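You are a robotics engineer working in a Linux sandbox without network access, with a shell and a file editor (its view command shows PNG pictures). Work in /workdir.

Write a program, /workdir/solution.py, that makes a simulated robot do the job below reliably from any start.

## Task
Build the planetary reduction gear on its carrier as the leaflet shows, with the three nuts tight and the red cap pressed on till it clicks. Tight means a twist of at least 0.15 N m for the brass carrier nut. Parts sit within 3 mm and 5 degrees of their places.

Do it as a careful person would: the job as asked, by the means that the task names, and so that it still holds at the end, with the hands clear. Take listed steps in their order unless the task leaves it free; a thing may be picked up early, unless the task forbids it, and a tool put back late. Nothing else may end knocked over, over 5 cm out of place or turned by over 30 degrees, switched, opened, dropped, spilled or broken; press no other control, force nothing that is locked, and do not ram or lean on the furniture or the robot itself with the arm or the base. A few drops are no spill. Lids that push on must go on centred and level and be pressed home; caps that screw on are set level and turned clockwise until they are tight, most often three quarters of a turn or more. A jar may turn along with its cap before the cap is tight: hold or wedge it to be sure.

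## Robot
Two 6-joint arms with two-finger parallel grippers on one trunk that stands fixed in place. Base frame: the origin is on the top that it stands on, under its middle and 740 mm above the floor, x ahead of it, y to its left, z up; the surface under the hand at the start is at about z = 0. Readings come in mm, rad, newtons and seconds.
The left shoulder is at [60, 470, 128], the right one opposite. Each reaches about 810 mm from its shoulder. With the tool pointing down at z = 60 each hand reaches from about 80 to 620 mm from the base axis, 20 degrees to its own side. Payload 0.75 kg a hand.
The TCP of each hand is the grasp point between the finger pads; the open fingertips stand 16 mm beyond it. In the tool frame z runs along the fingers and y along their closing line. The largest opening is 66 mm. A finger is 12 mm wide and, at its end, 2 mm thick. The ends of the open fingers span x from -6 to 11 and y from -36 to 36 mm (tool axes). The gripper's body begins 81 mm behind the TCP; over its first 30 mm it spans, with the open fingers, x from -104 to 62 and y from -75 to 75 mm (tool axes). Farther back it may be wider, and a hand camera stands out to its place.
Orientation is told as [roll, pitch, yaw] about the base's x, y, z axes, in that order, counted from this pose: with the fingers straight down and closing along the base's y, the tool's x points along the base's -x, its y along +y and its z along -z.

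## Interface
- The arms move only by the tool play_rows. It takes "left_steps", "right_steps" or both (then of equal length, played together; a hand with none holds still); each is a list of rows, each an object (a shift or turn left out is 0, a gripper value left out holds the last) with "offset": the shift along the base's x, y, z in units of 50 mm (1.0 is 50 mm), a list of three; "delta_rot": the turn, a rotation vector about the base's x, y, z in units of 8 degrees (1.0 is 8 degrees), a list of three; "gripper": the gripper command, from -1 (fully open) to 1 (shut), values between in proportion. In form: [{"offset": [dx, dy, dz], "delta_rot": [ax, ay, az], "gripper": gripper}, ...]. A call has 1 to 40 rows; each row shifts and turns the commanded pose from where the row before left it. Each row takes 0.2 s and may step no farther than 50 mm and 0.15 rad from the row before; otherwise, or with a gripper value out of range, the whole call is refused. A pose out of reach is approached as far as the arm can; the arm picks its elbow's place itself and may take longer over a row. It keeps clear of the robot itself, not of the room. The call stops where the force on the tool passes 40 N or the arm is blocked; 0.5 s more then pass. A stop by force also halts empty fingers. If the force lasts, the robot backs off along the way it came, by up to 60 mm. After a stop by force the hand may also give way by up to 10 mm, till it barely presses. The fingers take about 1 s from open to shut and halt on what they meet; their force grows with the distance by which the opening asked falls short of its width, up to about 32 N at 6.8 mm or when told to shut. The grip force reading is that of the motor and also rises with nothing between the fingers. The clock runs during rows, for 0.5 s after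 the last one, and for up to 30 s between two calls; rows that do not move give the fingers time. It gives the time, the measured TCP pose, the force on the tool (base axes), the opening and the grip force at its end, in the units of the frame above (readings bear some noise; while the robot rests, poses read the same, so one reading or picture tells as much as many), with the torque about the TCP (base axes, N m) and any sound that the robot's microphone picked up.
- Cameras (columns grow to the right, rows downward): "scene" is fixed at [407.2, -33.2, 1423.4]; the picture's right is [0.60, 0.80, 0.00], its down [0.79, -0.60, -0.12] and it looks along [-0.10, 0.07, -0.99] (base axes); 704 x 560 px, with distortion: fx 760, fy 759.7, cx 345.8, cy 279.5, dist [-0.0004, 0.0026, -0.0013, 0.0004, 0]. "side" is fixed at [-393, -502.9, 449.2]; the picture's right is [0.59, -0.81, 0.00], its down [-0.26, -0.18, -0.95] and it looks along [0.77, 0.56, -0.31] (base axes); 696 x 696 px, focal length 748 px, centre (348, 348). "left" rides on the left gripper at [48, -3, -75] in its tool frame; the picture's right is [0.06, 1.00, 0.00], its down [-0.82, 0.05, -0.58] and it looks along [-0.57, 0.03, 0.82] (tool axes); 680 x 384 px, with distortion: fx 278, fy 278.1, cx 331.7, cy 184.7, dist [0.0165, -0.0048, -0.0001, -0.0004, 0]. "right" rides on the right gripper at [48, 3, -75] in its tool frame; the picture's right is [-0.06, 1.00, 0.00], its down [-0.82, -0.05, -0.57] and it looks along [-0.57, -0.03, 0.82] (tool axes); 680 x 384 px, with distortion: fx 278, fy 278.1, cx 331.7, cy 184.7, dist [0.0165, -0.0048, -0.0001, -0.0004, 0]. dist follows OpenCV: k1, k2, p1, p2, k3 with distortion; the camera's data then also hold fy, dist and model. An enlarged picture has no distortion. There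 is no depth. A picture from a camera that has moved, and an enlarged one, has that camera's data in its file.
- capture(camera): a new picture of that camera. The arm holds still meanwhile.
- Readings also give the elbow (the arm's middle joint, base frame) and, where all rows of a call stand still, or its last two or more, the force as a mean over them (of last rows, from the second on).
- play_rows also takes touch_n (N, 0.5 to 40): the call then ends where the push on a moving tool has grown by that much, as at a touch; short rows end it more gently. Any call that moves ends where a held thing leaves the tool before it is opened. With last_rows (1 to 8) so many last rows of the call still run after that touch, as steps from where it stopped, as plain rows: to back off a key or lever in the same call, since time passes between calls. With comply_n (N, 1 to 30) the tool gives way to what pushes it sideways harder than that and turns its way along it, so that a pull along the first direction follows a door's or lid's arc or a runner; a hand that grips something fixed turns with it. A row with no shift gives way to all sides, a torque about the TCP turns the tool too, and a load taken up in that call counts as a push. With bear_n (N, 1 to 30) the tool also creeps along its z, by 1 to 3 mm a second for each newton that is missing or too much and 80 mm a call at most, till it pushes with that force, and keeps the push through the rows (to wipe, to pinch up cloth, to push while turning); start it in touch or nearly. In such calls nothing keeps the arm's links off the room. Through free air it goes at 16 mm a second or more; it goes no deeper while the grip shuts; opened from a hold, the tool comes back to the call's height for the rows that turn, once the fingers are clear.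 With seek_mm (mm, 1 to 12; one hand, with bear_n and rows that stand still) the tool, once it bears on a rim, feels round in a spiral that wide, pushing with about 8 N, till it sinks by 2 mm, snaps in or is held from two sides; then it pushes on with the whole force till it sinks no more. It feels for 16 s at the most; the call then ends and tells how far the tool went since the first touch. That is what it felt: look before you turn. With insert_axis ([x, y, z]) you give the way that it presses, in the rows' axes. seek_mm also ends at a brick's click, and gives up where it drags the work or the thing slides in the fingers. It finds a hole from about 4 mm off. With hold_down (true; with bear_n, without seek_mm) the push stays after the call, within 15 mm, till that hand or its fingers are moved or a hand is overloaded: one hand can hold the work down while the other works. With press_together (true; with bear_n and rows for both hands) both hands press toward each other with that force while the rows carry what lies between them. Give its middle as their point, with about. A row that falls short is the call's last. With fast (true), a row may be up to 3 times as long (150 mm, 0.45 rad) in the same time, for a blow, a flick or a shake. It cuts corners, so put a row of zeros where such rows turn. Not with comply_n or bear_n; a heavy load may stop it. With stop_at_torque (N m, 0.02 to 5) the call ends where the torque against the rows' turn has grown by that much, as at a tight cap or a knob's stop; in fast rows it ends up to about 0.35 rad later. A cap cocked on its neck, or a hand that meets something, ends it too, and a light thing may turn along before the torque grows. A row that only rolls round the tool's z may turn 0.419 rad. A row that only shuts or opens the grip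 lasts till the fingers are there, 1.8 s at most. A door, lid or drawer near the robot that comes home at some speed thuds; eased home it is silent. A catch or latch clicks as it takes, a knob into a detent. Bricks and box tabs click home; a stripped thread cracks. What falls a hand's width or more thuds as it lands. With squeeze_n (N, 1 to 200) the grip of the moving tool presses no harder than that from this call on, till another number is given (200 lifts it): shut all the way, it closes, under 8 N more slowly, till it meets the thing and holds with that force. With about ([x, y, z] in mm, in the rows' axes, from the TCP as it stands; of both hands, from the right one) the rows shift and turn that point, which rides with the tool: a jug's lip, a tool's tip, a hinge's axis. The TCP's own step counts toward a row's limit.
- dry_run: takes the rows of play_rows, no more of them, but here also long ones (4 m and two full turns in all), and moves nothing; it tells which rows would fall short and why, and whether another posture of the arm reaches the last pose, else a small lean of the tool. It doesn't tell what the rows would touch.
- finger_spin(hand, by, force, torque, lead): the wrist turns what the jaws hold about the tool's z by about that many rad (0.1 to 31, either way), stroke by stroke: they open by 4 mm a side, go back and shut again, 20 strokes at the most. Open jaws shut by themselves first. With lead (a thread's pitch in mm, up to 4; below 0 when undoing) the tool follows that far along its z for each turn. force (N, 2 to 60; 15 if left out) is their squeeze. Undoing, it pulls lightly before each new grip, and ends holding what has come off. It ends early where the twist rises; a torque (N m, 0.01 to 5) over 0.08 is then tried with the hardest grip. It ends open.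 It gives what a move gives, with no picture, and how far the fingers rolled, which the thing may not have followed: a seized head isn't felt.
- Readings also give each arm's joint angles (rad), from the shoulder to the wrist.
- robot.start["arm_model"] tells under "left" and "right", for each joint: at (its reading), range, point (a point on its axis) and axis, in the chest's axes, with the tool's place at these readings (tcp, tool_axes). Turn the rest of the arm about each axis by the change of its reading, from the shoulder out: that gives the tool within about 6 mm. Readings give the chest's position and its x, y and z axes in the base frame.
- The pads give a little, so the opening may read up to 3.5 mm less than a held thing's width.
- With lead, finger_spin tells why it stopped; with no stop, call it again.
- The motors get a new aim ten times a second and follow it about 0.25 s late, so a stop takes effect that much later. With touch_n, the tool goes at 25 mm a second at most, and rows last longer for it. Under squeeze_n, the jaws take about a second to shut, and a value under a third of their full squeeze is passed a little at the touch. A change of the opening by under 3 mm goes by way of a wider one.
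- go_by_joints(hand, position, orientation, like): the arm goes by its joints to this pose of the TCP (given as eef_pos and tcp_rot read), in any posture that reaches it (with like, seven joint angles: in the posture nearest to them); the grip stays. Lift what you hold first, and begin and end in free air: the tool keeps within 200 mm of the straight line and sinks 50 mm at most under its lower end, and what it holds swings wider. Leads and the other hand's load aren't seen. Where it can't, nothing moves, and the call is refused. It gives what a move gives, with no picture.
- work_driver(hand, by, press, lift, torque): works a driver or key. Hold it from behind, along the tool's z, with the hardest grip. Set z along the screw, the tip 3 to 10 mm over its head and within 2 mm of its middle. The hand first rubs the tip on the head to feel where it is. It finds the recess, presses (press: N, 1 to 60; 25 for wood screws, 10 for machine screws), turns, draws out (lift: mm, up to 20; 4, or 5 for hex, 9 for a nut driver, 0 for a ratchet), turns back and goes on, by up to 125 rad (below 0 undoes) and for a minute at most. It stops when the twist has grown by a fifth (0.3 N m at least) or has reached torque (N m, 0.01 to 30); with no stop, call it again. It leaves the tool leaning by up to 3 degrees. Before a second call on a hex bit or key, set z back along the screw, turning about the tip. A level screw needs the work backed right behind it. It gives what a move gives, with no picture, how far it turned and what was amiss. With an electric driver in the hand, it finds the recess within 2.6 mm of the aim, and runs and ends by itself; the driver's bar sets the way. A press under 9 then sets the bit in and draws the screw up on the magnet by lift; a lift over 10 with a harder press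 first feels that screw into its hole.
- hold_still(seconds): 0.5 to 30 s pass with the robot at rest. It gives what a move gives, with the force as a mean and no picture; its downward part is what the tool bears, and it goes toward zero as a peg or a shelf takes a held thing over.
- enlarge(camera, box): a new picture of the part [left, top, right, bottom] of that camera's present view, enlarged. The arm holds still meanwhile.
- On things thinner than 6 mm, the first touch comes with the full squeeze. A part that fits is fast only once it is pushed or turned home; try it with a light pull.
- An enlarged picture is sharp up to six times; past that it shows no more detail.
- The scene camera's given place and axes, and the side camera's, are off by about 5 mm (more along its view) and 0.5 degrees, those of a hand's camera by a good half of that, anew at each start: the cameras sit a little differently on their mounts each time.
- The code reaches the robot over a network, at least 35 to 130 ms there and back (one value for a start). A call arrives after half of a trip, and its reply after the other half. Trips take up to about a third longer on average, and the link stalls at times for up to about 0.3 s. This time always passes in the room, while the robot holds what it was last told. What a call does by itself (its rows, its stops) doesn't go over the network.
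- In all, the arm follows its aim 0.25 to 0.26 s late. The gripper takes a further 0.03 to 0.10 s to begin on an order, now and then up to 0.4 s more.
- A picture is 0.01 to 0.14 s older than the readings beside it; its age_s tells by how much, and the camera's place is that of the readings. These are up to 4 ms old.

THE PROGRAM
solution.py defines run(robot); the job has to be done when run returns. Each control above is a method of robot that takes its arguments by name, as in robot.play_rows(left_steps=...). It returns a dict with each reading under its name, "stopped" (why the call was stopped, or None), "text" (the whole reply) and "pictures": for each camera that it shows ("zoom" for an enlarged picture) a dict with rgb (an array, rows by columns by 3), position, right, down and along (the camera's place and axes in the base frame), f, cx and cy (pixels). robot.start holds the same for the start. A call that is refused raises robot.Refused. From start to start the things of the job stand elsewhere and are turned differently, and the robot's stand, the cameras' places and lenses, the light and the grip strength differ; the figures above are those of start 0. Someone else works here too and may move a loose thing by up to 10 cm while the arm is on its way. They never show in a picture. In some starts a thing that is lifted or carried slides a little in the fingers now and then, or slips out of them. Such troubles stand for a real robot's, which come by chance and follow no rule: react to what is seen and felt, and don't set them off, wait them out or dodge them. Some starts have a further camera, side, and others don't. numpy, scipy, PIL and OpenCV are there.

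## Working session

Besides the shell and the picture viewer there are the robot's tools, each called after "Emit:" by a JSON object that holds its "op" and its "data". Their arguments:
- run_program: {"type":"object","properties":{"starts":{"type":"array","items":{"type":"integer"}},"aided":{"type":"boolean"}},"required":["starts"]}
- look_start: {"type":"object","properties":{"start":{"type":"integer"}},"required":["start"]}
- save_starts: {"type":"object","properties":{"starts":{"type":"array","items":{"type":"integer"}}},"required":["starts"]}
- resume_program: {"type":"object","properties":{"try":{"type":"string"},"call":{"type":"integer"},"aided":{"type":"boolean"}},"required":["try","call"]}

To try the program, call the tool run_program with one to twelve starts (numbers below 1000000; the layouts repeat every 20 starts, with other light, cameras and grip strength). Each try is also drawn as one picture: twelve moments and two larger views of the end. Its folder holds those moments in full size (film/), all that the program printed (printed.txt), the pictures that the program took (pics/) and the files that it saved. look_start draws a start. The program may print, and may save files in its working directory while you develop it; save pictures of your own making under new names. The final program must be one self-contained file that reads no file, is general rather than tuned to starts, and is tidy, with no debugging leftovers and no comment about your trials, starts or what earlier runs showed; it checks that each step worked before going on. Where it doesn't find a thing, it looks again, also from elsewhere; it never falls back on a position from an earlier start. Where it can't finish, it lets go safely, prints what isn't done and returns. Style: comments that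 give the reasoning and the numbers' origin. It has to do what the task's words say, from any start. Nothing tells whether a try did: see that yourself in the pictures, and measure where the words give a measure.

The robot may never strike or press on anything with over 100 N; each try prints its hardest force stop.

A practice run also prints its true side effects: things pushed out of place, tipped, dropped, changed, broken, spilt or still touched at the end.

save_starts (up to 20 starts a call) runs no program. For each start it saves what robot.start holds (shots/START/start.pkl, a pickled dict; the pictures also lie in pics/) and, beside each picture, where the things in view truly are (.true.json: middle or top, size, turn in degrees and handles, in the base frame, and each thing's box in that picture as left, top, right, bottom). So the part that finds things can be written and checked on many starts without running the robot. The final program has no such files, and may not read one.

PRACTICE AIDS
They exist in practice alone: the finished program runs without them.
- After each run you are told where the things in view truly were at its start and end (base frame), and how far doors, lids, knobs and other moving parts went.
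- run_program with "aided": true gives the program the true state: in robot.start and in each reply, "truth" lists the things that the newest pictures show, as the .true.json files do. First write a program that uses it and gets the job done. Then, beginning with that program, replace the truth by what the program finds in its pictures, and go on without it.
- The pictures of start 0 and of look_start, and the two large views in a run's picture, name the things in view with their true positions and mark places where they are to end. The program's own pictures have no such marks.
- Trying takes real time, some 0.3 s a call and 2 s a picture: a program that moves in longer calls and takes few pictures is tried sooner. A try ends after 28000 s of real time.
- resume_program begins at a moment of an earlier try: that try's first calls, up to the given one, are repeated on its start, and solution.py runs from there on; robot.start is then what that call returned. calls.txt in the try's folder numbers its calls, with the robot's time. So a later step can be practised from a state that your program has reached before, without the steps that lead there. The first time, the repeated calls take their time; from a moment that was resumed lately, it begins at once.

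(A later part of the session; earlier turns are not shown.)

```bash
cd /workdir; cat src/g_find.py
```

```text
# --------------------------------------------------------------------------------------------
# Finding loose parts: each way in which each kind can rest is tried against the picture
# --------------------------------------------------------------------------------------------

class Sighting:
    """A Fit of a kind, in the base frame."""

    def __init__(self, kind, view, fit):
        self.kind, self.view, self.T = kind, view, view.T @ fit.T
        self.score, self.share, self.quality = fit.score, fit.share, fit.quality
        self.middle = apply(self.T, kind.middle)
        # Clutter matches a quarter of any outline by chance; the rest counts by its length (mm).
        self.worth = (self.quality - 0.25) * math.sqrt(fit.length / view.scale(self.middle))


def resting_doubt(kind, T, shift, height, tilt, yaw):
    """The covariance of a part at T that can slide and turn on what it lies on."""
    return spread((shift, shift, height), (tilt, tilt, yaw), inv(pose(apply(T, kind.middle))) @ T)


def resting(kind, R, point, level):
    """The pose of a part with this turn that has its middle over a point, and its lowest point at a level."""
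    height = level - ((kind.points - kind.middle) @ R[2]).min()
    return pose(np.r_[point[:2], height] - R @ kind.middle, R)


def rests(bench, kind, point, oddness):
    """The kind's poses over a point. oddness 0: upright; 1: lying, upside down, off its peg or half
    off the board; 2: at any tilt, as after a fall."""
    outside, turns, poses = bench.past_edge(point), [np.eye(3)] * (oddness == (kind in PEGGED)), []
    if oddness == 0 and kind in PEGGED and outside < 0:
        poses.append(resting(kind, np.eye(3), point, PEG_TOP))
    if oddness == 1 and kind.radius < 12:
        count = 24 if kind is NUT else 16 if kind in (PIN, CAP) else 10
        side = about_y(np.pi / 2 + 0.09) @ about_z(30 * DEG) if kind is NUT else about_y(np.pi / 2)  # on flange and flat
        turns += [about_z(k / count * np.pi * (1 if kind.reversible else 2)) @ side for k in range(count)]
        turns += [DOWN] * (not kind.reversible)
    elif oddness == 1 and -kind.radius < outside < kind.radius + 15:
        for out in (bench.ground[:3, :3] @ polar(1, k * 45 * DEG) for k in range(8)):
            if bench.past_edge(point + 10 * out) - bench.past_edge(point - 10 * out) > 12:
                for foot in (1.85, 1.35, 1.05, 0.88):  # from its lower rim to the board's edge, in radii
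                    tilt = math.asin(min(BOARD_TOP / (foot * kind.radius), 0.75))
                    poses.append(resting(kind, turn(tilt * np.cross(Z, out)), point, 0))
    elif oddness == 2:
        for tilt in (0.1, 0.2, 0.35, 0.5) if kind.radius > 40 else np.arange(1, 7 if kind.reversible else 11) * 15 * DEG:
            count = max(8, int(22 * math.sin(tilt)))
            turns += [turn(polar(tilt, 2 * np.pi * k / count)) for k in range(count)]
    return poses + [resting(kind, R, point, level) for R in turns for level in bench.levels(point, 16)]


def slid(view, kind, T, reach):
    """The best place for a part within reach (mm) of T at the same height, and its score."""
    middle = apply(T, kind.middle)
    scale = view.scale(middle)
    score, shift = view.slide(kind.shape, inv(view.T) @ T, reach * scale, 2 + int(scale > 3.5))
    return score, moved(T, view.place(view.pixel(middle) + shift, middle[2]) - middle)


def honed(view, kind, T):
    """Tips a part to all sides, in steps that halve, to where it matches best. Gives that score too."""
    level = apply(T, kind.points)[:, 2].min()
    for step in np.array([8, 4]) * DEG / (1 + (kind.radius > 40)):
        turns = [turn(polar(step * (k > 0), k * 60 * DEG)) for k in range(7)]
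        tipped = [resting(kind, T[:3, :3] @ R, apply(T, kind.middle), level) for R in turns]
        score, T = max((slid(view, kind, T, 4) for T in tipped), key=lambda found: found[0])
    return score, T


def spins(kind, T, always=False):
    """T turned about its axis, in steps over one tooth or side."""
    count = {COVER: 24, NUT: 5}.get(kind, 4) if kind.turns and (always or abs(T[2, 2]) > 0.3 or kind is not NUT) else 1
    return [T @ pose(R=about_z(2 * np.pi * (k - count // 2) / count / max(kind.turns, 1))) for k in range(count)]


def fitted(view, kind, T):
    """Fits a loose part that has been placed to a few pixels."""
    T = max((slid(view, kind, spun, 2.5) for spun in spins(kind, T)), key=lambda found: found[0])[1]
    height, tilt = (1.0, 0.01) if abs(T[2, 2]) > 0.995 else (0.7, 0.04) if abs(T[2, 2]) < 0.2 else (1.5, 0.15)
    doubt = resting_doubt(kind, T, 3, height, tilt, 0.15)
    return Sighting(kind, view, view.fit(kind.shape, inv(view.T) @ T, doubt, 4))


def streak(view, centre, reach):
    """A polished pin that lies mirrors the lamps in streaks, which run its length and stop at its ends.
    Tells how clearly such streaks show within reach of centre, and the pin's pose if they are its."""
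    step, half, found = 0.7, reach + 24, []
    gray = np.sqrt(cv2.cvtColor(view.rgb, cv2.COLOR_RGB2GRAY) + np.float32(8))
    gray = cv2.GaussianBlur(gray, (0, 0), 0.55 * view.scale(centre))
    lens = np.array([[view.f, 0, view.centre[0]], [0, view.f, view.centre[1]], [0, 0, 1]])
    grid, rim = np.array([[step, 0, -half], [0, step, -half], [0, 0, 1]]), int(24 / step)

    def mean(image, length, width):
        return cv2.blur(image, tuple(2 * int(mm / step / 2) + 1 for mm in (length, width)))

    for T in (pose(centre, about_z(k * 6 * DEG)) for k in range(30)):  # as seen from above, with the pin along the rows
        flat, blind = (cv2.warpPerspective(image, lens @ (inv(view.T) @ T)[:3, [0, 1, 3]] @ grid, (int(2 * half / step),) * 2,
                                           flags=cv2.WARP_INVERSE_MAP | cv2.INTER_LINEAR, borderValue=1) for image in (gray, view.blind))
        along, across = (cv2.Scharr(flat, cv2.CV_32F, *d, scale=1 / 32 / step) for d in ((1, 0), (0, 1)))
        wall, piece = mean(across, 28, 0), mean(across, 3, 0)
        power, contrast = mean(wall * wall, 0, 12) + 1e-6, mean(np.abs(wall), 0, 12) + 1e-6
        alike = [mean(wall * np.roll(piece, int(mm / step), 1), 0, 12) / power for mm in (-14, 14, -20, 20)]
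        ends = np.clip(np.minimum(*alike[:2]).clip(0, 1) - np.maximum(*np.abs(alike[2:])), 0, 1)
        straight = power / mean(along * along + across * across + 0.01, 28, 12)
        ridged = 1 - (mean(wall, 0, 12) / contrast) ** 2  # not just a step
        clear = ends * straight * ridged * power / (power + 0.25) * (mean(np.float32(blind), 38, 12) < 0.1)
        merit = (clear * np.minimum(clear, 0.4) * contrast)[rim:-rim, rim:-rim]
        v, u = np.array(np.unravel_index(merit.argmax(), merit.shape)) + rim
        shade = mean(flat, 28, 1.5)[:, u]  # 5 mm from its middle line, it mirrors its own shadow
        middle = min(range(v - 6, v + 7), key=lambda row: shade[row - 7] + shade[row + 7])
        found.append((merit.max(), clear[v, u], T @ pose(grid @ (u, middle, 1) - Z)))
    _, clear, T = max(found, key=lambda f: f[0])
    return clear, T @ pose((-PIN.height / 2, 0, -4.5), about_y(np.pi / 2))


def lying_pins(bench, view, point, reach):
    """Sightings by their streaks, as little of the outline may show."""
    found = []
    for clear, T in (streak(view, np.r_[point[:2], level + 10.5], reach) for level in bench.levels(point, 16)):
        if clear > 0.3:
            fit = view.fit(PIN.shape, inv(view.T) @ T, resting_doubt(PIN, T, 0.4, 0.3, 0.01, 0.03), 4)
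            fit.quality = max(fit.quality, (2 * clear + fit.score) / 3)
            found.append(Sighting(PIN, view, fit))
    return found


def right_colour(sighting):
    """The cap is red, and the other small parts are not."""
    view, middle = sighting.view, sighting.middle
    u, v = np.clip(view.pixel(middle), 0, view.size - 1).astype(int)
    half = int(6 * view.scale(middle))
    red = np.median(redness(view.rgb[max(v - half, 0):v + half + 1, max(u - half, 0):u + half + 1]))
    return red > 1.5 if sighting.kind is CAP else red < 2.5


def plausible(bench, sighting):
    """Whether it has the right colour, and rests on something without being sunk in it."""
    kind, view, middle = sighting.kind, sighting.view, sighting.middle
    points = apply(sighting.T, kind.points)
    if abs(sighting.T[2, 2]) < 0.3:  # a part that lies rests on a flat of its side, within its radius
        points = points + 1.5 * Z
    if not right_colour(sighting) or bench.is_mirage(sighting) or gaps(bench.furniture(), points).min() < -3.5:
        return False
    if not kind.stubby and sighting.T[:3, 2] @ unit(view.T[:3, 3] - middle) < 0.4:
        return False  # a disc seen edge on would match any straight line
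    on_print = bench.past_edge(view.place(view.pixel(middle), BOARD_TOP), bench.LABEL) < 6
    if sighting.quality < 0.55 and on_print or sighting.quality < 0.45 and bench.over_carrier(middle):
        return False  # there, clutter matches more than it does elsewhere
    lowest = points[:, 2].argmin()
    levels = bench.levels(middle, 4) + bench.levels(points[lowest], 4) * int(0.3 < sighting.T[2, 2] < 0.998)
    levels += [PEG_TOP] * int(kind in PEGGED)
    return np.abs(np.array(levels) - points[lowest, 2]).min() < 4


def candidates(bench, view, kind, points, reach, oddness):
    """Sightings of a kind within reach of the points."""
    tries, found = [], []
    for point in points:
        scored = sorted((slid(view, kind, T, reach) for T in rests(bench, kind, point, oddness)), key=lambda t: -t[0])
        if oddness == 2:
            scored = sorted((honed(view, kind, T) for score, T in scored[:8] if score > 0.28), key=lambda t: -t[0])
        tries += [(score, T) for score, T in scored[:4] if score > 0.28]
    for _, T in sorted(tries, key=lambda t: -t[0]):
        if sum(np.linalg.norm(s.middle - apply(T, kind.middle)) < 14 for s in found) < 4:
            found.append(fitted(view, kind, T))
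    if kind is PIN and oddness == 1:
        found += [s for point in points for s in lying_pins(bench, view, point, reach)]
    return [s for s in found if s.share > (0.3 if kind.radius > 40 else 0.7) and plausible(bench, s)]


def rivals(kind):
    """The other kinds that a part could be taken for."""
    return [other for other in KIT if other is not kind and (other.radius > 40) == (kind.radius > 40)]


def identify(bench, view, kinds, point, reach=12, expected=None):
    """The best account of what a close picture shows near a point; None if there is no good one.
    expected: the pose in which the first kind was last seen there."""
    found = [] if expected is None else [fitted(view, kinds[0], slid(view, kinds[0], expected, reach)[1])]
    for oddness in range(3):
        if oddness < 2 or all(s.quality < 0.6 for s in found):
            fresh = [s for kind in kinds for s in candidates(bench, view, kind, [point], reach, oddness)]
            found = sorted(found + [s for s in fresh if not overlaps(bench, s)], key=lambda s: -s.worth)
    DEV.found(view, 'identify', found)  #dev
    if not found:
        return None
    # A polished pin mirrors the board, and so hides much of its outline.
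    needed = 0.3 if found[0].kind is PIN else 0.4
    as_expected = expected is not None and found[0].kind is kinds[0] and np.linalg.norm(found[0].middle - point) < 4
    return found[0] if found[0].quality > needed - 0.07 * as_expected else None


def hide(view, bench, arm=None, but=None):
    """Tells a picture what of the assembly, and of this arm's load, can hide a thing from it."""
    things = [(part.kind.shape, part.T) for part in bench.seated() if part is not but]
    things += [(CARRIER, bench.carrier)] * int(but is not CARRIER)
    view.hiders = [(shape, inv(view.T) @ T) for shape, T in things]
    if arm and arm.held:
        view.hiders.append((arm.held.shape, inv(arm.mount) @ arm.hold))


def cover_up(view, kind, T):
    """Keeps the edges of a part that is accounted for out of further searches."""
    C = inv(view.T) @ T
    if apply(C, kind.points)[:, 2].min() > 20:
        mask = view.silhouette(apply(C, kind.points), 3)
        if kind is ANNULUS:
            gap = [view.silhouette(apply(C, circle(53, z))) for z in (0, 19)]
            mask &= ~(gap[0] & gap[1])
        view.ignore(mask)


def mute_board(bench, view):
    (x0, y0), (x1, y1) = bench.BOARD
    board = Shape().block([(x0, y0), (x1, y0), (x1, y1), (x0, y1)], 0, BOARD_TOP, 150)
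    view.mute(board, bench.ground, int(2.5 * view.scale(view.place(view.size / 2, 0))))


def cover_known(bench, view, over_carrier=False):
    """over_carrier: a part may have fallen on the assembly, so only its edges are kept out."""
    hide(view, bench)
    mute_board(bench, view)
    for part in bench.parts + bench.sockets:
        if part.seat and over_carrier:
            view.mute(part.kind.shape, part.T, 2)
        else:
            cover_up(view, part.kind, part.T)
    hulls = [apply(bench.leaflet @ bench.LEAN, lattice((0,), np.array([-0.5, 0.5]) * bench.leaflet_width, (0, 90)))]
    if over_carrier:
        view.mute(CARRIER, bench.carrier, 2)
    else:
        hulls += [at + lattice((-7, 7), (-7, 7), (DISC_TOP, 90)) for at in [np.zeros(3)] + STUDS]
        hulls += [np.vstack([circle(66, 27), circle(66, DISC_TOP)]), lattice((-69, 69), (-69, 69), (12, 21))]
    for points in hulls:
        P = apply(inv(view.T) @ bench.ground, points)
        if P[:, 2].min() > 20:
            view.ignore(view.silhouette(P, 2))


def unrest(view, point):
    """For each pixel, how far (mm) it is from a patch with edges of most directions."""
    scale = view.scale(point)
    window = (2 * int(13 * scale) + 1,) * 2
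    amounts = np.sort([cv2.blur(np.float32(layer > 90), window) for layer in view.direction_maps(2)], axis=0)
    return cv2.distanceTransform((amounts[2] < 0.012 / scale).astype(np.uint8), cv2.DIST_L2, 3) / scale


def proposals(bench, view, kinds, oddness):
    """What a wide picture seems to show besides the known things."""
    middle, found = view.place(view.size / 2, 15), []
    calm = unrest(view, middle)
    for kind in kinds:
        step = 40 if kind.radius > 40 else 24
        axis = np.arange(-260, 261, step)
        grid = middle + lattice(axis, axis, (0,))
        uv = view.pixel(grid)
        u, v = np.clip(uv, 0, view.size - 1).astype(int).T
        near = (np.abs(uv - np.c_[u, v]) < step).all(1) & (calm[v, u] < step / 2 + kind.radius * (kind is ANNULUS))
        found += candidates(bench, view, kind, [p for p in grid[near] if bench.within(p)], 0.6 * step, oddness)
    edges = view.direction_maps(2).max(0) > 90
    for s in found:  # print and folded cloth have edges all round what seems a part; real ones stand free
        P, scale = apply(inv(view.T) @ s.T, s.kind.points), view.scale(s.middle)
        s.worth -= 4 * edges[view.silhouette(P, int(10 * scale)) & ~view.silhouette(P, int(3 * scale))].mean()
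    return [s for s in found if s.quality > 0.2]


def overlaps(bench, sighting):
    """Whether a known thing stands there. A small part may lie within the annulus, or on the assembly."""
    for part in bench.parts + bench.sockets:
        apart = np.linalg.norm((part.middle - sighting.middle)[:2])
        small, large = sorted((part.kind, sighting.kind), key=lambda kind: kind.radius)
        inside = large is ANNULUS and small is not ANNULUS and apart < 56 - 0.7 * small.radius
        if part.seat:
            sunk = gaps(part.solids(), apply(sighting.T, sighting.kind.points)).min() < -3.5
            if sunk and not part.kind.turns or part.kind is sighting.kind and np.linalg.norm(part.middle - sighting.middle) < 9:
                return True
        elif not inside and apart < large.radius + 0.6 * small.radius:
            return True
    return False


def go_and_look(bench, point, distance, size, yaws=(0, 2.9, -2.9)):
    """A picture of a point from above, by the nearer arm that can; None if neither can."""
    for arm in sorted(bench.arms, key=lambda arm: np.linalg.norm(point - arm.shoulder)):
        T = vantage(bench, arm, point, distance, yaws)
        if T is not None:
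            with contextlib.suppress(Shortfall):
                bench.travel(arm, T, WIDEST)
                return look(arm, point, size)
    return None


def find_leaflet(bench):
    """By its foot and its sides; it is an A3 sheet."""
    right, left = -210 * Y, 210 * Y
    up = apply(bench.LEAN, 200 * Z)
    sheet = Shape().line(right, left, 60).line(right, right + up, 40).line(left, left + up, 40)
    for distance in (360, 300):
        view = go_and_look(bench, apply(bench.ground @ bench.leaflet, up / 3), distance, 600, (0,))
        if view:
            mute_board(bench, view)
            fits = []
            for y in range(-120, 121, 10):
                T = inv(view.T) @ bench.ground @ bench.leaflet @ pose((12, y, 0))
                _, shift = view.slide(sheet, T, 12 * view.f / T[2, 3], 1)
                T = view.T @ T
                T = inv(view.T) @ pose(view.place(view.pixel(T[:3, 3]) + shift, 0), T[:3, :3])
                fits.append(view.fit(sheet, T, spread((2, 2, 0.3), (0.002, 0.02, 0.02)), 3))
            fit = max(fits, key=lambda fit: fit.score)
            T = inv(bench.ground) @ view.T @ fit.T
            DEV.note('leaflet', 'v%d' % view.n, fit.score, fit.share, T[:3, 3], turn_vector(T[:3, :3]) / DEG, np.array([f.score for f in fits]))  #dev
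            if fit.score > 0.5:
                bench.leaflet, bench.leaflet_width = pose(T[:3, 3] * (1, 1, 0), about_z(heading(T[:, 0]))), 420
                return


def take_stock(bench, points, yaws=(0, 2.9, -2.9), over_carrier=False, close_looks=14):
    """Looks down on the points and enters the parts that were missing."""
    views = [view for view in (go_and_look(bench, point, 280, 185, yaws) for point in points) if view]
    for view in views:
        cover_known(bench, view, over_carrier)

    def enter(sighting):
        bench.enter(sighting.kind, sighting.T)
        DEV.found(sighting.view, 'enter', [sighting])  #dev
        for view in views:
            cover_up(view, sighting.kind, sighting.T)

    # Large parts go first, as their teeth and holes pass for small ones; then what is plain to see.
    for large in (True, False):
        kinds = [kind for kind in bench.missing() if (kind.radius > 40) == large]
        for s in sorted((s for view in views for s in proposals(bench, view, kinds, 0)), key=lambda s: -s.worth):
            if s.quality > 0.62 and s.kind in bench.missing() and not overlaps(bench, s):
                enter(s)
    # What is left is faint, or lies oddly. The likeliest places get a close look.
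    kinds, tried = [kind for kind in bench.missing() if kind is not SOCKET], []
    found = [s for view in views for oddness in (0, 1) for s in proposals(bench, view, kinds, oddness)] if kinds else []
    for s in sorted(found, key=lambda s: -s.worth):
        if len(tried) < close_looks and s.kind in bench.missing() and not overlaps(bench, s) \
                and all(np.linalg.norm((s.middle - point)[:2]) > 18 for point in tried):
            tried.append(s.middle)
            DEV.found(s.view, 'doubtful', [s])  #dev
            distance = 150 + s.kind.radius if bench.past_edge(s.middle) < 80 else 280  # farther out, unknown things stand
            view = go_and_look(bench, s.middle, distance, 50 + 1.5 * s.kind.radius)
            if view:
                cover_known(bench, view, over_carrier)
                seen = identify(bench, view, [s.kind] + rivals(s.kind), s.middle, expected=s.T if s.T[2, 2] > 0.99 else None)
                if seen and seen.kind in bench.missing():
                    enter(seen)


def tiles(bench, shift=(0, 0), margin=0):
    """Points whose pictures overlap and cover the board with 70 mm round it, row by row."""
    points = []
    for row, y in enumerate(np.array([-105, -315] + [-460] * margin + [105, 315] + [460] * margin) + shift[1]):
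        xs = np.arange(-105 - 100 * margin, 300 if abs(y) > 200 else 200, 100) + shift[0]
        points += [apply(bench.ground, (x, y, 15)) for x in (xs[::-1] if row % 2 else xs)]
    return points


def search(bench, kind, near=None):
    """Looks for a missing part: round where it was, then everywhere, then from other sides."""
    rounds = [(tiles(bench), (0, 2.9, -2.9), False), (tiles(bench, (50, 0), 1), (1.0, -1.0, 2.1, -2.1), True)]
    if near is not None:
        near = np.r_[near[:2], 15]
        rounds.insert(0, ([near - 55 * X, near + 55 * X], (0, 2.9, -2.9), bench.over_carrier(near, 40)))
    for points, yaws, over_carrier in rounds:
        if kind not in bench.missing():
            return
        take_stock(bench, points, yaws, over_carrier)
```

```bash
cd /workdir; cat src/c_parts.py src/e_bench.py
```

```text
# --------------------------------------------------------------------------------------------
# The kit. Sizes are measured in close-ups. Each part has z along its axis, from its underside.
# --------------------------------------------------------------------------------------------

SIDE = (np.pi / 2, np.pi / 2)  # an edge that shows only with the outer wall
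BOARD_TOP, PEG_TOP, DISC_TOP = 12.0, 21.0, 41.0
ORBIT = 40.5                   # pins and studs stand on this circle: module 2.25, 20 + 16 teeth
PINS = [polar(ORBIT, k * 120 * DEG) for k in range(3)]
STUDS = [polar(ORBIT, (60 + k * 120) * DEG) for k in range(3)]


def carrier_shape():
    """z counts from the top of the disc."""
    shape = Shape().ring(65.74, 0).ring(65.74, -13.56, weight=0.3).solid(65.74, -13.56, 0)
    shape.tube(6.93, 0, 48.33, 1.13, foot=False)
    for pin, stud in zip(PINS, STUDS):
        shape.ring(6.58, 0, pin)
        shape.rod(7.45, 0, 19.57, stud).ring(7.45, 19.57, stud).solid(7.45, 0, 19.57, stud)
        shape.rod(3.94, 19.57, 41.47, stud).ring(3.02, 42.39, stud).solid(3.94, 19.57, 41.47, stud)
    corners = [(1, 1), (-1, 1), (-1, -1), (1, -1)]
    for (a, b), (c, d) in zip(corners, corners[1:] + corners[:1]):
        shape.line((59.66 * a, 59.66 * b, -19.68), (59.66 * c, 59.66 * d, -19.68), 40)
        shape.ring(4.64, -19.68, (52.11 * a, 52.11 * b))
    return shape


def gear_shape(count, flank, body):
    """body adds all but the teeth."""
    shape = body(Shape().teeth(count, 16, flank))
    shape.side_on = body(Shape().teeth(count, 16, flank, walls=True))
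    return shape


def planet_shape():
    def body(shape):
        shape.ring(10.19, 16, slopes=(0, -0.8)).ring(9.7, 0.5, weight=0.5, slopes=(-1.57, -1.57))
        return shape.ring(10.19, 0, slopes=(np.pi, np.pi)).solid(17, 0, 15.5, holes=[(0, 0, 9.7)])

    return gear_shape(16, [(15.0, 1.75), (17.95, 1.0), (19.7, 0.35)], body)


def sun_shape():
    def body(shape):
        shape.tube(14, 16, 34.2, 1.2, bore=7.5, bore_bevel=1.2, foot=False)
        return shape.ring(7.5, 0, slopes=(np.pi, np.pi)).solid(21.5, 0, 15.5, holes=[(0, 0, 7.5)])

    return gear_shape(20, [(19.5, 1.77), (22.0, 1.13), (24.25, 0.45)], body)


def annulus_shape():
    shape = Shape().teeth(52, 19, [(61.37, 2.17), (58.71, 1.19), (56.63, 0.72)])
    return shape.ring(65.56, 19).ring(65.7, 0, weight=0.3, slopes=SIDE).solid(65.5, 0, 18.7, holes=[(0, 0, 58.5)])


def cover_shape():
    shape = Shape().ring(53.2, 9).ring(53.4, 0.4, weight=0.5, slopes=SIDE).ring(20.1, 18.2).ring(15.43, 18.2)
    for pin, stud in zip(PINS, STUDS):
        shape.ring(7.5, 9, pin, 2).ring(5.64, 9, stud, 2)
    holes = [(0, 0, 15)] + [(*at[:2], 7) for at in PINS] + [(*at[:2], 5.1) for at in STUDS]
    return shape.solid(53.2, 0.4, 9, holes=holes).solid(20.1, 9, 18, holes=holes[:1])


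def nut_shape():
    """Fingers bear fully on it along its y, which runs through two of the corners that show."""
    shape = Shape()
    for k in range(6):
        a, b = (30 + k * 60) * DEG, (90 + k * 60) * DEG
        wall, last = polar(1, a + 30 * DEG), polar(1, a - 30 * DEG)
        shape.line(polar(10.2, a, 20), polar(10.2, b, 20), 8, (Z, Z))
        shape.line(polar(10.95, a, 19.4), polar(10.95, b, 19.4), 8, (wall, wall), 0.5)
        shape.line(polar(10.85, a, 2.5), polar(10.85, a, 19.4), 10, (last, wall), 0.6)
    shape.ring(4.93, 20, slopes=(0, 0)).ring(11.4, 1.6, weight=0.6, slopes=(0, 1.57))
    shape.ring(10.9, 0, slopes=(2.2, np.pi)).ring(5.5, 0, slopes=(np.pi, np.pi))
    return shape.solid(9.5, 2, 19.9, holes=[(0, 0, 4.3)]).solid(11, 0.1, 1.6, holes=[(0, 0, 4.3)])


def cap_shape():
    """A bevelled lid on a bevelled tube."""
    shape = Shape().tube(11.5, 0, 12.6, 0.7).ring(11.5, 9, weight=0.5, slopes=SIDE)
    return shape.ring(8.0, 0, slopes=(np.pi, np.pi)).ring(7.3, 0.7, slopes=(np.pi, np.pi))


class Kind:
    """rings: its body as (inner radius, outer radius, bottom, top).
    hold: the width that the fingers take, how high their tips are then, and how far (rad) they
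    may slant across the part when it is fitted.
    turns: how many teeth or sides it has, 0 if it is round.
    weight: in N, where it is enough to bend the arm."""

    def __init__(self, name, shape, rings, hold, turns=0, reversible=True, weight=0.0):
        self.name, self.shape, self.rings = name, shape, rings
        self.width, self.hold_height, self.slant = hold
        self.turns, self.reversible, self.weight = turns, reversible, weight
        self.radius, self.height = max(ring[1] for ring in rings), max(ring[3] for ring in rings)
        self.middle = self.height / 2 * Z
        self.stubby = self.radius < 2 * self.height  # it can lie on its side, and be turned up from there
        self.points = np.vstack([circle(outer, z) for _, outer, z0, z1 in rings for z in (z0, z1)])

    def span(self, hold):
        """Its width between the fingers, with this pose in the tool's axes."""
        return self.height if abs(hold[1, 2]) > 0.7 else self.width


CARRIER = carrier_shape()
PIN = Kind('pin', Shape().tube(6, 0, 36, 1.5), [(0, 6, 0, 36)], (12, 23, 0.5))
WASHER = Kind('washer', Shape().tube(13.5, 0, 3, 0.8, bore=6.55, bore_bevel=0.8), [(6.5, 13.5, 0, 3)], (27, -1.2, 0.5))
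THRUST = Kind('thrust ring', Shape().tube(17.5, 0, 3, 0.8, bore=7.55, bore_bevel=0.8), [(7.5, 17.5, 0, 3)], (35, -1.2, 0.5))
CAGE = Kind('cage', Shape().tube(9.17, 0, 16.1, 0.6, bore=6.5, bore_bevel=0.6), [(6.5, 9.2, 0, 16.1)], (18.4, 7, 0.5))
SUN = Kind('sun', sun_shape(), [(7.5, 24.5, 0, 16), (7.5, 14, 16, 34.2)], (28, 21, 0.5), 20, False, 1.7)
PLANET = Kind('planet', planet_shape(), [(9.7, 20, 0, 16)], (39.6, 7, 0.33), 16, True, 0.9)
ANNULUS = Kind('annulus', annulus_shape(), [(56.5, 65.7, 0, 19)], (9.2, 6, 0.17), 52, True, 4.3)
COVER = Kind('cover', cover_shape(), [(15, 53.5, 0, 9), (15, 20.5, 9, 18.2)], (41, 11.5, 0.5), 3, False, 5.5)
NUT = Kind('nut', nut_shape(), [(4, 11.2, 0, 20)], (20, 10, 0), 6, False)
CAP = Kind('cap', cap_shape(), [(0, 11.5, 0, 12.6)], (23, 4, 0.33), 0, False)
# The board has three empty wooden sockets, and pegs that lift the flat parts.
SOCKET = Kind('socket', Shape().ring(12, 10).ring(6.7, 10).ring(12, 0, weight=0.5, slopes=SIDE).solid(12, 0, 10, holes=[(0, 0, 6.7)]),
              [(6.7, 12, 0, 10)], (24, 5, 0))
KIT = {ANNULUS: 1, COVER: 1, SUN: 1, PLANET: 3, THRUST: 1, WASHER: 3, NUT: 3, CAP: 1, CAGE: 3, PIN: 3, SOCKET: 3}
PEGGED = (WASHER, THRUST, COVER)


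# --------------------------------------------------------------------------------------------
# Room to move: the hand is a cloud of points, everything else is made of rings and boxes
# --------------------------------------------------------------------------------------------

def lattice(xs, ys, zs):
    return np.array([(x, y, z) for x in xs for y in ys for z in zs], float)


def finger_points(opening, heights):
    """Points round both fingers at these heights over their tips. They taper to 10 x 1.5 mm."""
    one = np.vstack([lattice(np.linspace(-1.7 - 0.352 * s, 8.4 + 0.189 * s, 3 if s < 20 else 4),
                             opening / 2 + np.array([0.096 * s, 1.5 + 0.479 * min(s, 55)]), [16 - s]) for s in heights])
    return np.array([one, one * (1, -1, 1)])


# The fingers' rail, the camera, the bracket opposite it and the wrist, each with some mm to spare
BODY = np.vstack([lattice((-34, 0, 30), np.linspace(-82, 82, 9), (-66,)),
                  lattice((40, 54, 68), (-18, 0, 18), (-66, -95)),
                  lattice((-64,), (-36, -12, 12, 36), (-98,)), lattice((-88, -110), (-36, -12, 12, 36), (-104,)),
                  lattice((-126,), (-36, 0, 36), (-135,)), lattice((-45, 45), (-45, 0, 45), (-140, -200))])


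@functools.lru_cache(64)
def hand_points(opening):
    return np.vstack([*finger_points(opening, (0, 3, 7, 12, 18, 25, 33, 43, 55, 68)), BODY])


class Ring:
    def __init__(self, T, inner, outer, z0, z1):
        self.back, self.size = inv(T), (inner, outer, z0, z1)
        self.middle, self.span = apply(T, (0, 0, (z0 + z1) / 2)), math.hypot(outer, (z1 - z0) / 2)
        self.top = T[2, 3] + z1

    def distance(self, points):
        P, (inner, outer, z0, z1) = apply(self.back, points), self.size
        r = np.hypot(P[..., 0], P[..., 1])
        side = np.maximum(r - outer, inner - r) if inner else r - outer
        end = np.maximum(P[..., 2] - z1, z0 - P[..., 2])
        return np.where((side > 0) & (end > 0), np.hypot(side, end), np.maximum(side, end))


class Box:
    def __init__(self, T, low, high):
        self.back, self.low, self.high = inv(T), np.array(low, float), np.array(high, float)
        self.middle, self.span = apply(T, (self.low + self.high) / 2), np.linalg.norm(self.high - self.low) / 2

    def distance(self, points):
        P = apply(self.back, points)
        return np.maximum(P - self.high, self.low - P).max(-1)


def gaps(solids, points):
    """How near each cloud of points comes to each solid: [solid, cloud]."""
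    flat = points.reshape(-1, 3)
    low, high = flat.min(0) - 30, flat.max(0) + 30
    near = [s for s in solids if (s.middle + s.span > low).all() and (s.middle - s.span < high).all()]
    return np.array([s.distance(points).min(-1) for s in near] + [np.full(points.shape[:-2], 30.0)])


class Part:
    def __init__(self, kind, T, seat=None):
        self.kind, self.T, self.seat = kind, T, seat  # seat is None while it is loose

    @property
    def middle(self):
        return apply(self.T, self.kind.middle)

    def solids(self):
        return [Ring(self.T, *size) for size in self.kind.rings]


class Bench:
    """What stands where. The carrier is fixed to the kit's board, so its pose places the rest."""
    BOARD = np.array([(-85.0, -369.5), (213.0, 369.0)])  # opposite corners in the carrier's axes
    LABEL = np.array([(-81.0, 206.0), (-62.0, 355.0)])   # the same for the label that is stuck on it
    LEAN = pose(R=about_y(29 * DEG))                     # of the leaflet on its prop

    def __init__(self, arms):
        self.arms, self.active, self.carrier = arms, arms[0], None
        self.parts, self.sockets, self.pegs = [], [], []
        # The middle of the leaflet's foot in the carrier's axes, and its width: till it is found, all the room behind the board.
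        self.leaflet, self.leaflet_width = pose((self.BOARD[1, 0] + 12) * X), 640
        self.lost = []     # kinds of parts that have gone, and from where
        self.spurned = []  # poses of the tool in which something failed
        self.misses = []   # parts that seemed to be there when the fingers shut on nothing

    @property
    def ground(self):
        """The carrier's axes, down on the table."""
        return self.carrier @ pose(-DISC_TOP * Z)

    @property
    def fitter(self):
        """The arm that is nearer to the carrier."""
        return min(self.arms, key=lambda arm: np.linalg.norm(arm.shoulder - self.carrier[:3, 3]))

    def past_edge(self, point, corners=BOARD):
        """How far (mm) a point lies outside the board."""
        p = apply(inv(self.ground), point)[:2]
        return np.r_[corners[0] - p, p - corners[1]].max()

    def over_carrier(self, point, margin=0):
        return np.linalg.norm((point - self.carrier[:3, 3])[:2]) < 66 + margin

    def within(self, point):
        """Whether a part could lie here: round the board, but not behind the leaflet."""
        x, y, _ = apply(inv(self.ground @ self.leaflet), point)
        return self.past_edge(point) < 200 and not (x > 10 and abs(y) < self.leaflet_width / 2 - 10)

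    def levels(self, point, margin):
        """The heights of the surfaces within this margin of a point."""
        outside = self.past_edge(point)
        board = outside < margin and not self.over_carrier(point, -margin)
        found = [0.0] * int(outside > -margin) + [BOARD_TOP] * int(board)
        if self.over_carrier(point, margin):
            rings = self.posts() + [ring for part in self.seated() for ring in part.solids()]
            tops = [ring.top for ring in rings if ring.distance(np.r_[point[:2], ring.top]) < margin]
            for top in sorted(tops + [DISC_TOP]):
                found += [top] * int(not found or top > found[-1] + 3)
        return found

    def floor_under(self, part):
        """The height of the surface right under a flat ring; None for other parts, and for one on its peg."""
        near = [level for level in self.levels(part.middle, part.kind.radius) if -1 < part.middle[2] - level < 5]
        return max(near) if near and part.kind in (WASHER, THRUST) else None

    def enter(self, kind, T, seat=None):
        part = Part(kind, T, seat)
        (self.sockets if kind is SOCKET else self.parts).append(part)
        return part

    def seated(self, *kinds):
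        return [part for part in self.parts if part.seat and (part.kind in kinds or not kinds)]

    def missing(self):
        return [kind for kind, count in KIT.items() if sum(p.kind is kind for p in self.parts + self.sockets) < count]

    @contextlib.contextmanager
    def trying(self, G):
        """After a setback, later plans shy away from this pose of the tool."""
        try:
            yield
        except Setback:
            self.spurned.append(G)
            raise

    def is_mirage(self, part):
        """Whether the fingers have twice shut on nothing where it seems to be."""
        return sum(miss.kind is part.kind and np.linalg.norm(miss.middle - part.middle) < 8 for miss in self.misses) > 1

    def posts(self):
        """The carrier's shaft, and its three posts with their studs."""
        return [Ring(self.carrier, 0, 7, 0, 48.4)] + [Ring(self.carrier @ pose(stud), 0, radius, 0, top)
                                                     for stud in STUDS for radius, top in ((7.5, 19.6), (4, 42.4))]

    def furniture(self):
        """The table, the board and the carrier; the leaflet; the wall; the table's ends, where other things stand."""
        ground, half, end = self.ground, self.leaflet_width / 2 + 2, self.BOARD[1, 1] + 165
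        return [Box(np.eye(4), (-500, -1500, -50), (1500, 1500, 0)),
                Box(ground, (*self.BOARD[0], 0), (*self.BOARD[1], BOARD_TOP)),
                Box(ground, (-60, -60, 0), (60, 60, 21.5)), Box(ground, (-69, -42, 0), (69, 42, 19)),
                Box(ground, (-42, -69, 0), (42, 69, 19)), Ring(self.carrier, 0, 65.8, -20, 0), *self.posts(),
                Box(ground @ self.leaflet @ self.LEAN, (0, -half, 0), (100, half, 305)), Box(ground, (420, -1500, 0), (1000, 1500, 1000)),
                Box(ground, (-300, end, 0), (420, 1500, 140)), Box(ground, (-300, -1500, 0), (420, -end, 140))]

    def solids(self, arm=None, without=None):
        """All that is in the way, but for one part; given an arm, also the other arm's hand."""
        found = [Ring(np.eye(4), 0, 55, 0, 130), Ring(np.eye(4), 0, 25, 0, 500)]  # the pole between the arms
        for other in self.arms:
            base = pose(other.shoulder * (1, 1, 0))
            found += [Ring(base, 0, 106, 0, 8), Ring(base, 0, 70, 0, 150), Ring(base, 0, 60, 150, 430)]
            if arm not in (None, other):
                found.append(Ring(other.tool(), 0, 130, -300, 20))
        for part in self.parts + self.sockets:
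            if part is not without:
                found += part.solids()
        return found + self.pegs + (self.furniture() if self.carrier is not None else [])

    def route(self, arm, goal, opening):
        """Joint readings that rise, cross as low as is safe, and come down to the goal."""
        points = hand_points(max(opening or 0, arm.width))
        if arm.held:
            points = np.vstack([points, apply(arm.hold, arm.held.points)])
        berth = Ring(pose(arm.shoulder * (1, 1, 0)), 0, 130, 0, 85)  # well outside what the robot shuns
        solids, last, routes = self.solids(arm) + [berth], arm.solve(goal), []
        for height in (58, 78, 100, 125, 160, 210):  # no loose part stands higher than 48 mm
            ends = []
            for T, q in ((arm.tool(), arm.q), (goal, last)):
                rise = height - apply(T, points)[:, 2].min()
                if rise > 1:
                    T = moved(T, rise * Z)
                    for _ in range(30):  # the arm reaches less far higher up
                        if arm.solve(T)[2] < 0.38:
                            T = moved(T, 4 * unit((arm.shoulder - T[:3, 3]) * (1, 1, 0)))
                    q = arm.solve(T)
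                ends.append(q)
            across = np.array([apply(arm.tool(ends[0] + share * (ends[1] - ends[0])), points) for share in np.linspace(0, 1, 25)])
            routes.append((min(gaps(solids, across).min(), across[..., 2].min() - 45), ends))
            if routes[-1][0] > 8:
                break
        room, ends = max(routes, key=lambda route: route[0])
        if room < 8: DEV.note('tight route', room)  #dev
        legs = ((arm.q, ends[0], True, 22), (ends[0], ends[1], False, 32 if arm.held else 46), (ends[1], last, True, 20))
        return [q for leg in legs if np.abs(leg[0] - leg[1]).max() > 1e-4 for q in arm.leg(*leg)] or [last]

    def permits(self, arm, goal, *onward):
        """Whether the robot lets the arm go to a goal, and on from there, with 5 mm to spare."""
        if not arm.near_base(goal[:3, 3]):
            return True
        inward = 5 * unit((arm.shoulder - goal[:3, 3]) * (1, 1, 0))
        path = self.route(arm, moved(goal, inward), WIDEST)[::-4][::-1]
        return arm.would_follow(path + [arm.solve(moved(T, inward)) for T in onward])

    def travel(self, arm, goal, opening=None):
        """Only one arm at a time works over the board."""
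        for other in self.arms:
            if other is not arm:
                self.park(other)
        self.active = arm
        try:
            arm.follow(self.route(arm, goal, opening), opening=opening)
        except Shortfall:  # it has gone round its base, and ended somewhat off
            arm.follow(self.route(arm, goal, opening), opening=opening)

    def park(self, arm):
        side = np.sign(arm.shoulder[1])
        goal = pose((320, 410 * side, 230), about_z(-0.25 * side) @ DOWN)
        if np.linalg.norm(arm.miss(goal)) > 40:
            self.active = arm
            arm.follow(self.route(arm, goal, None))
```

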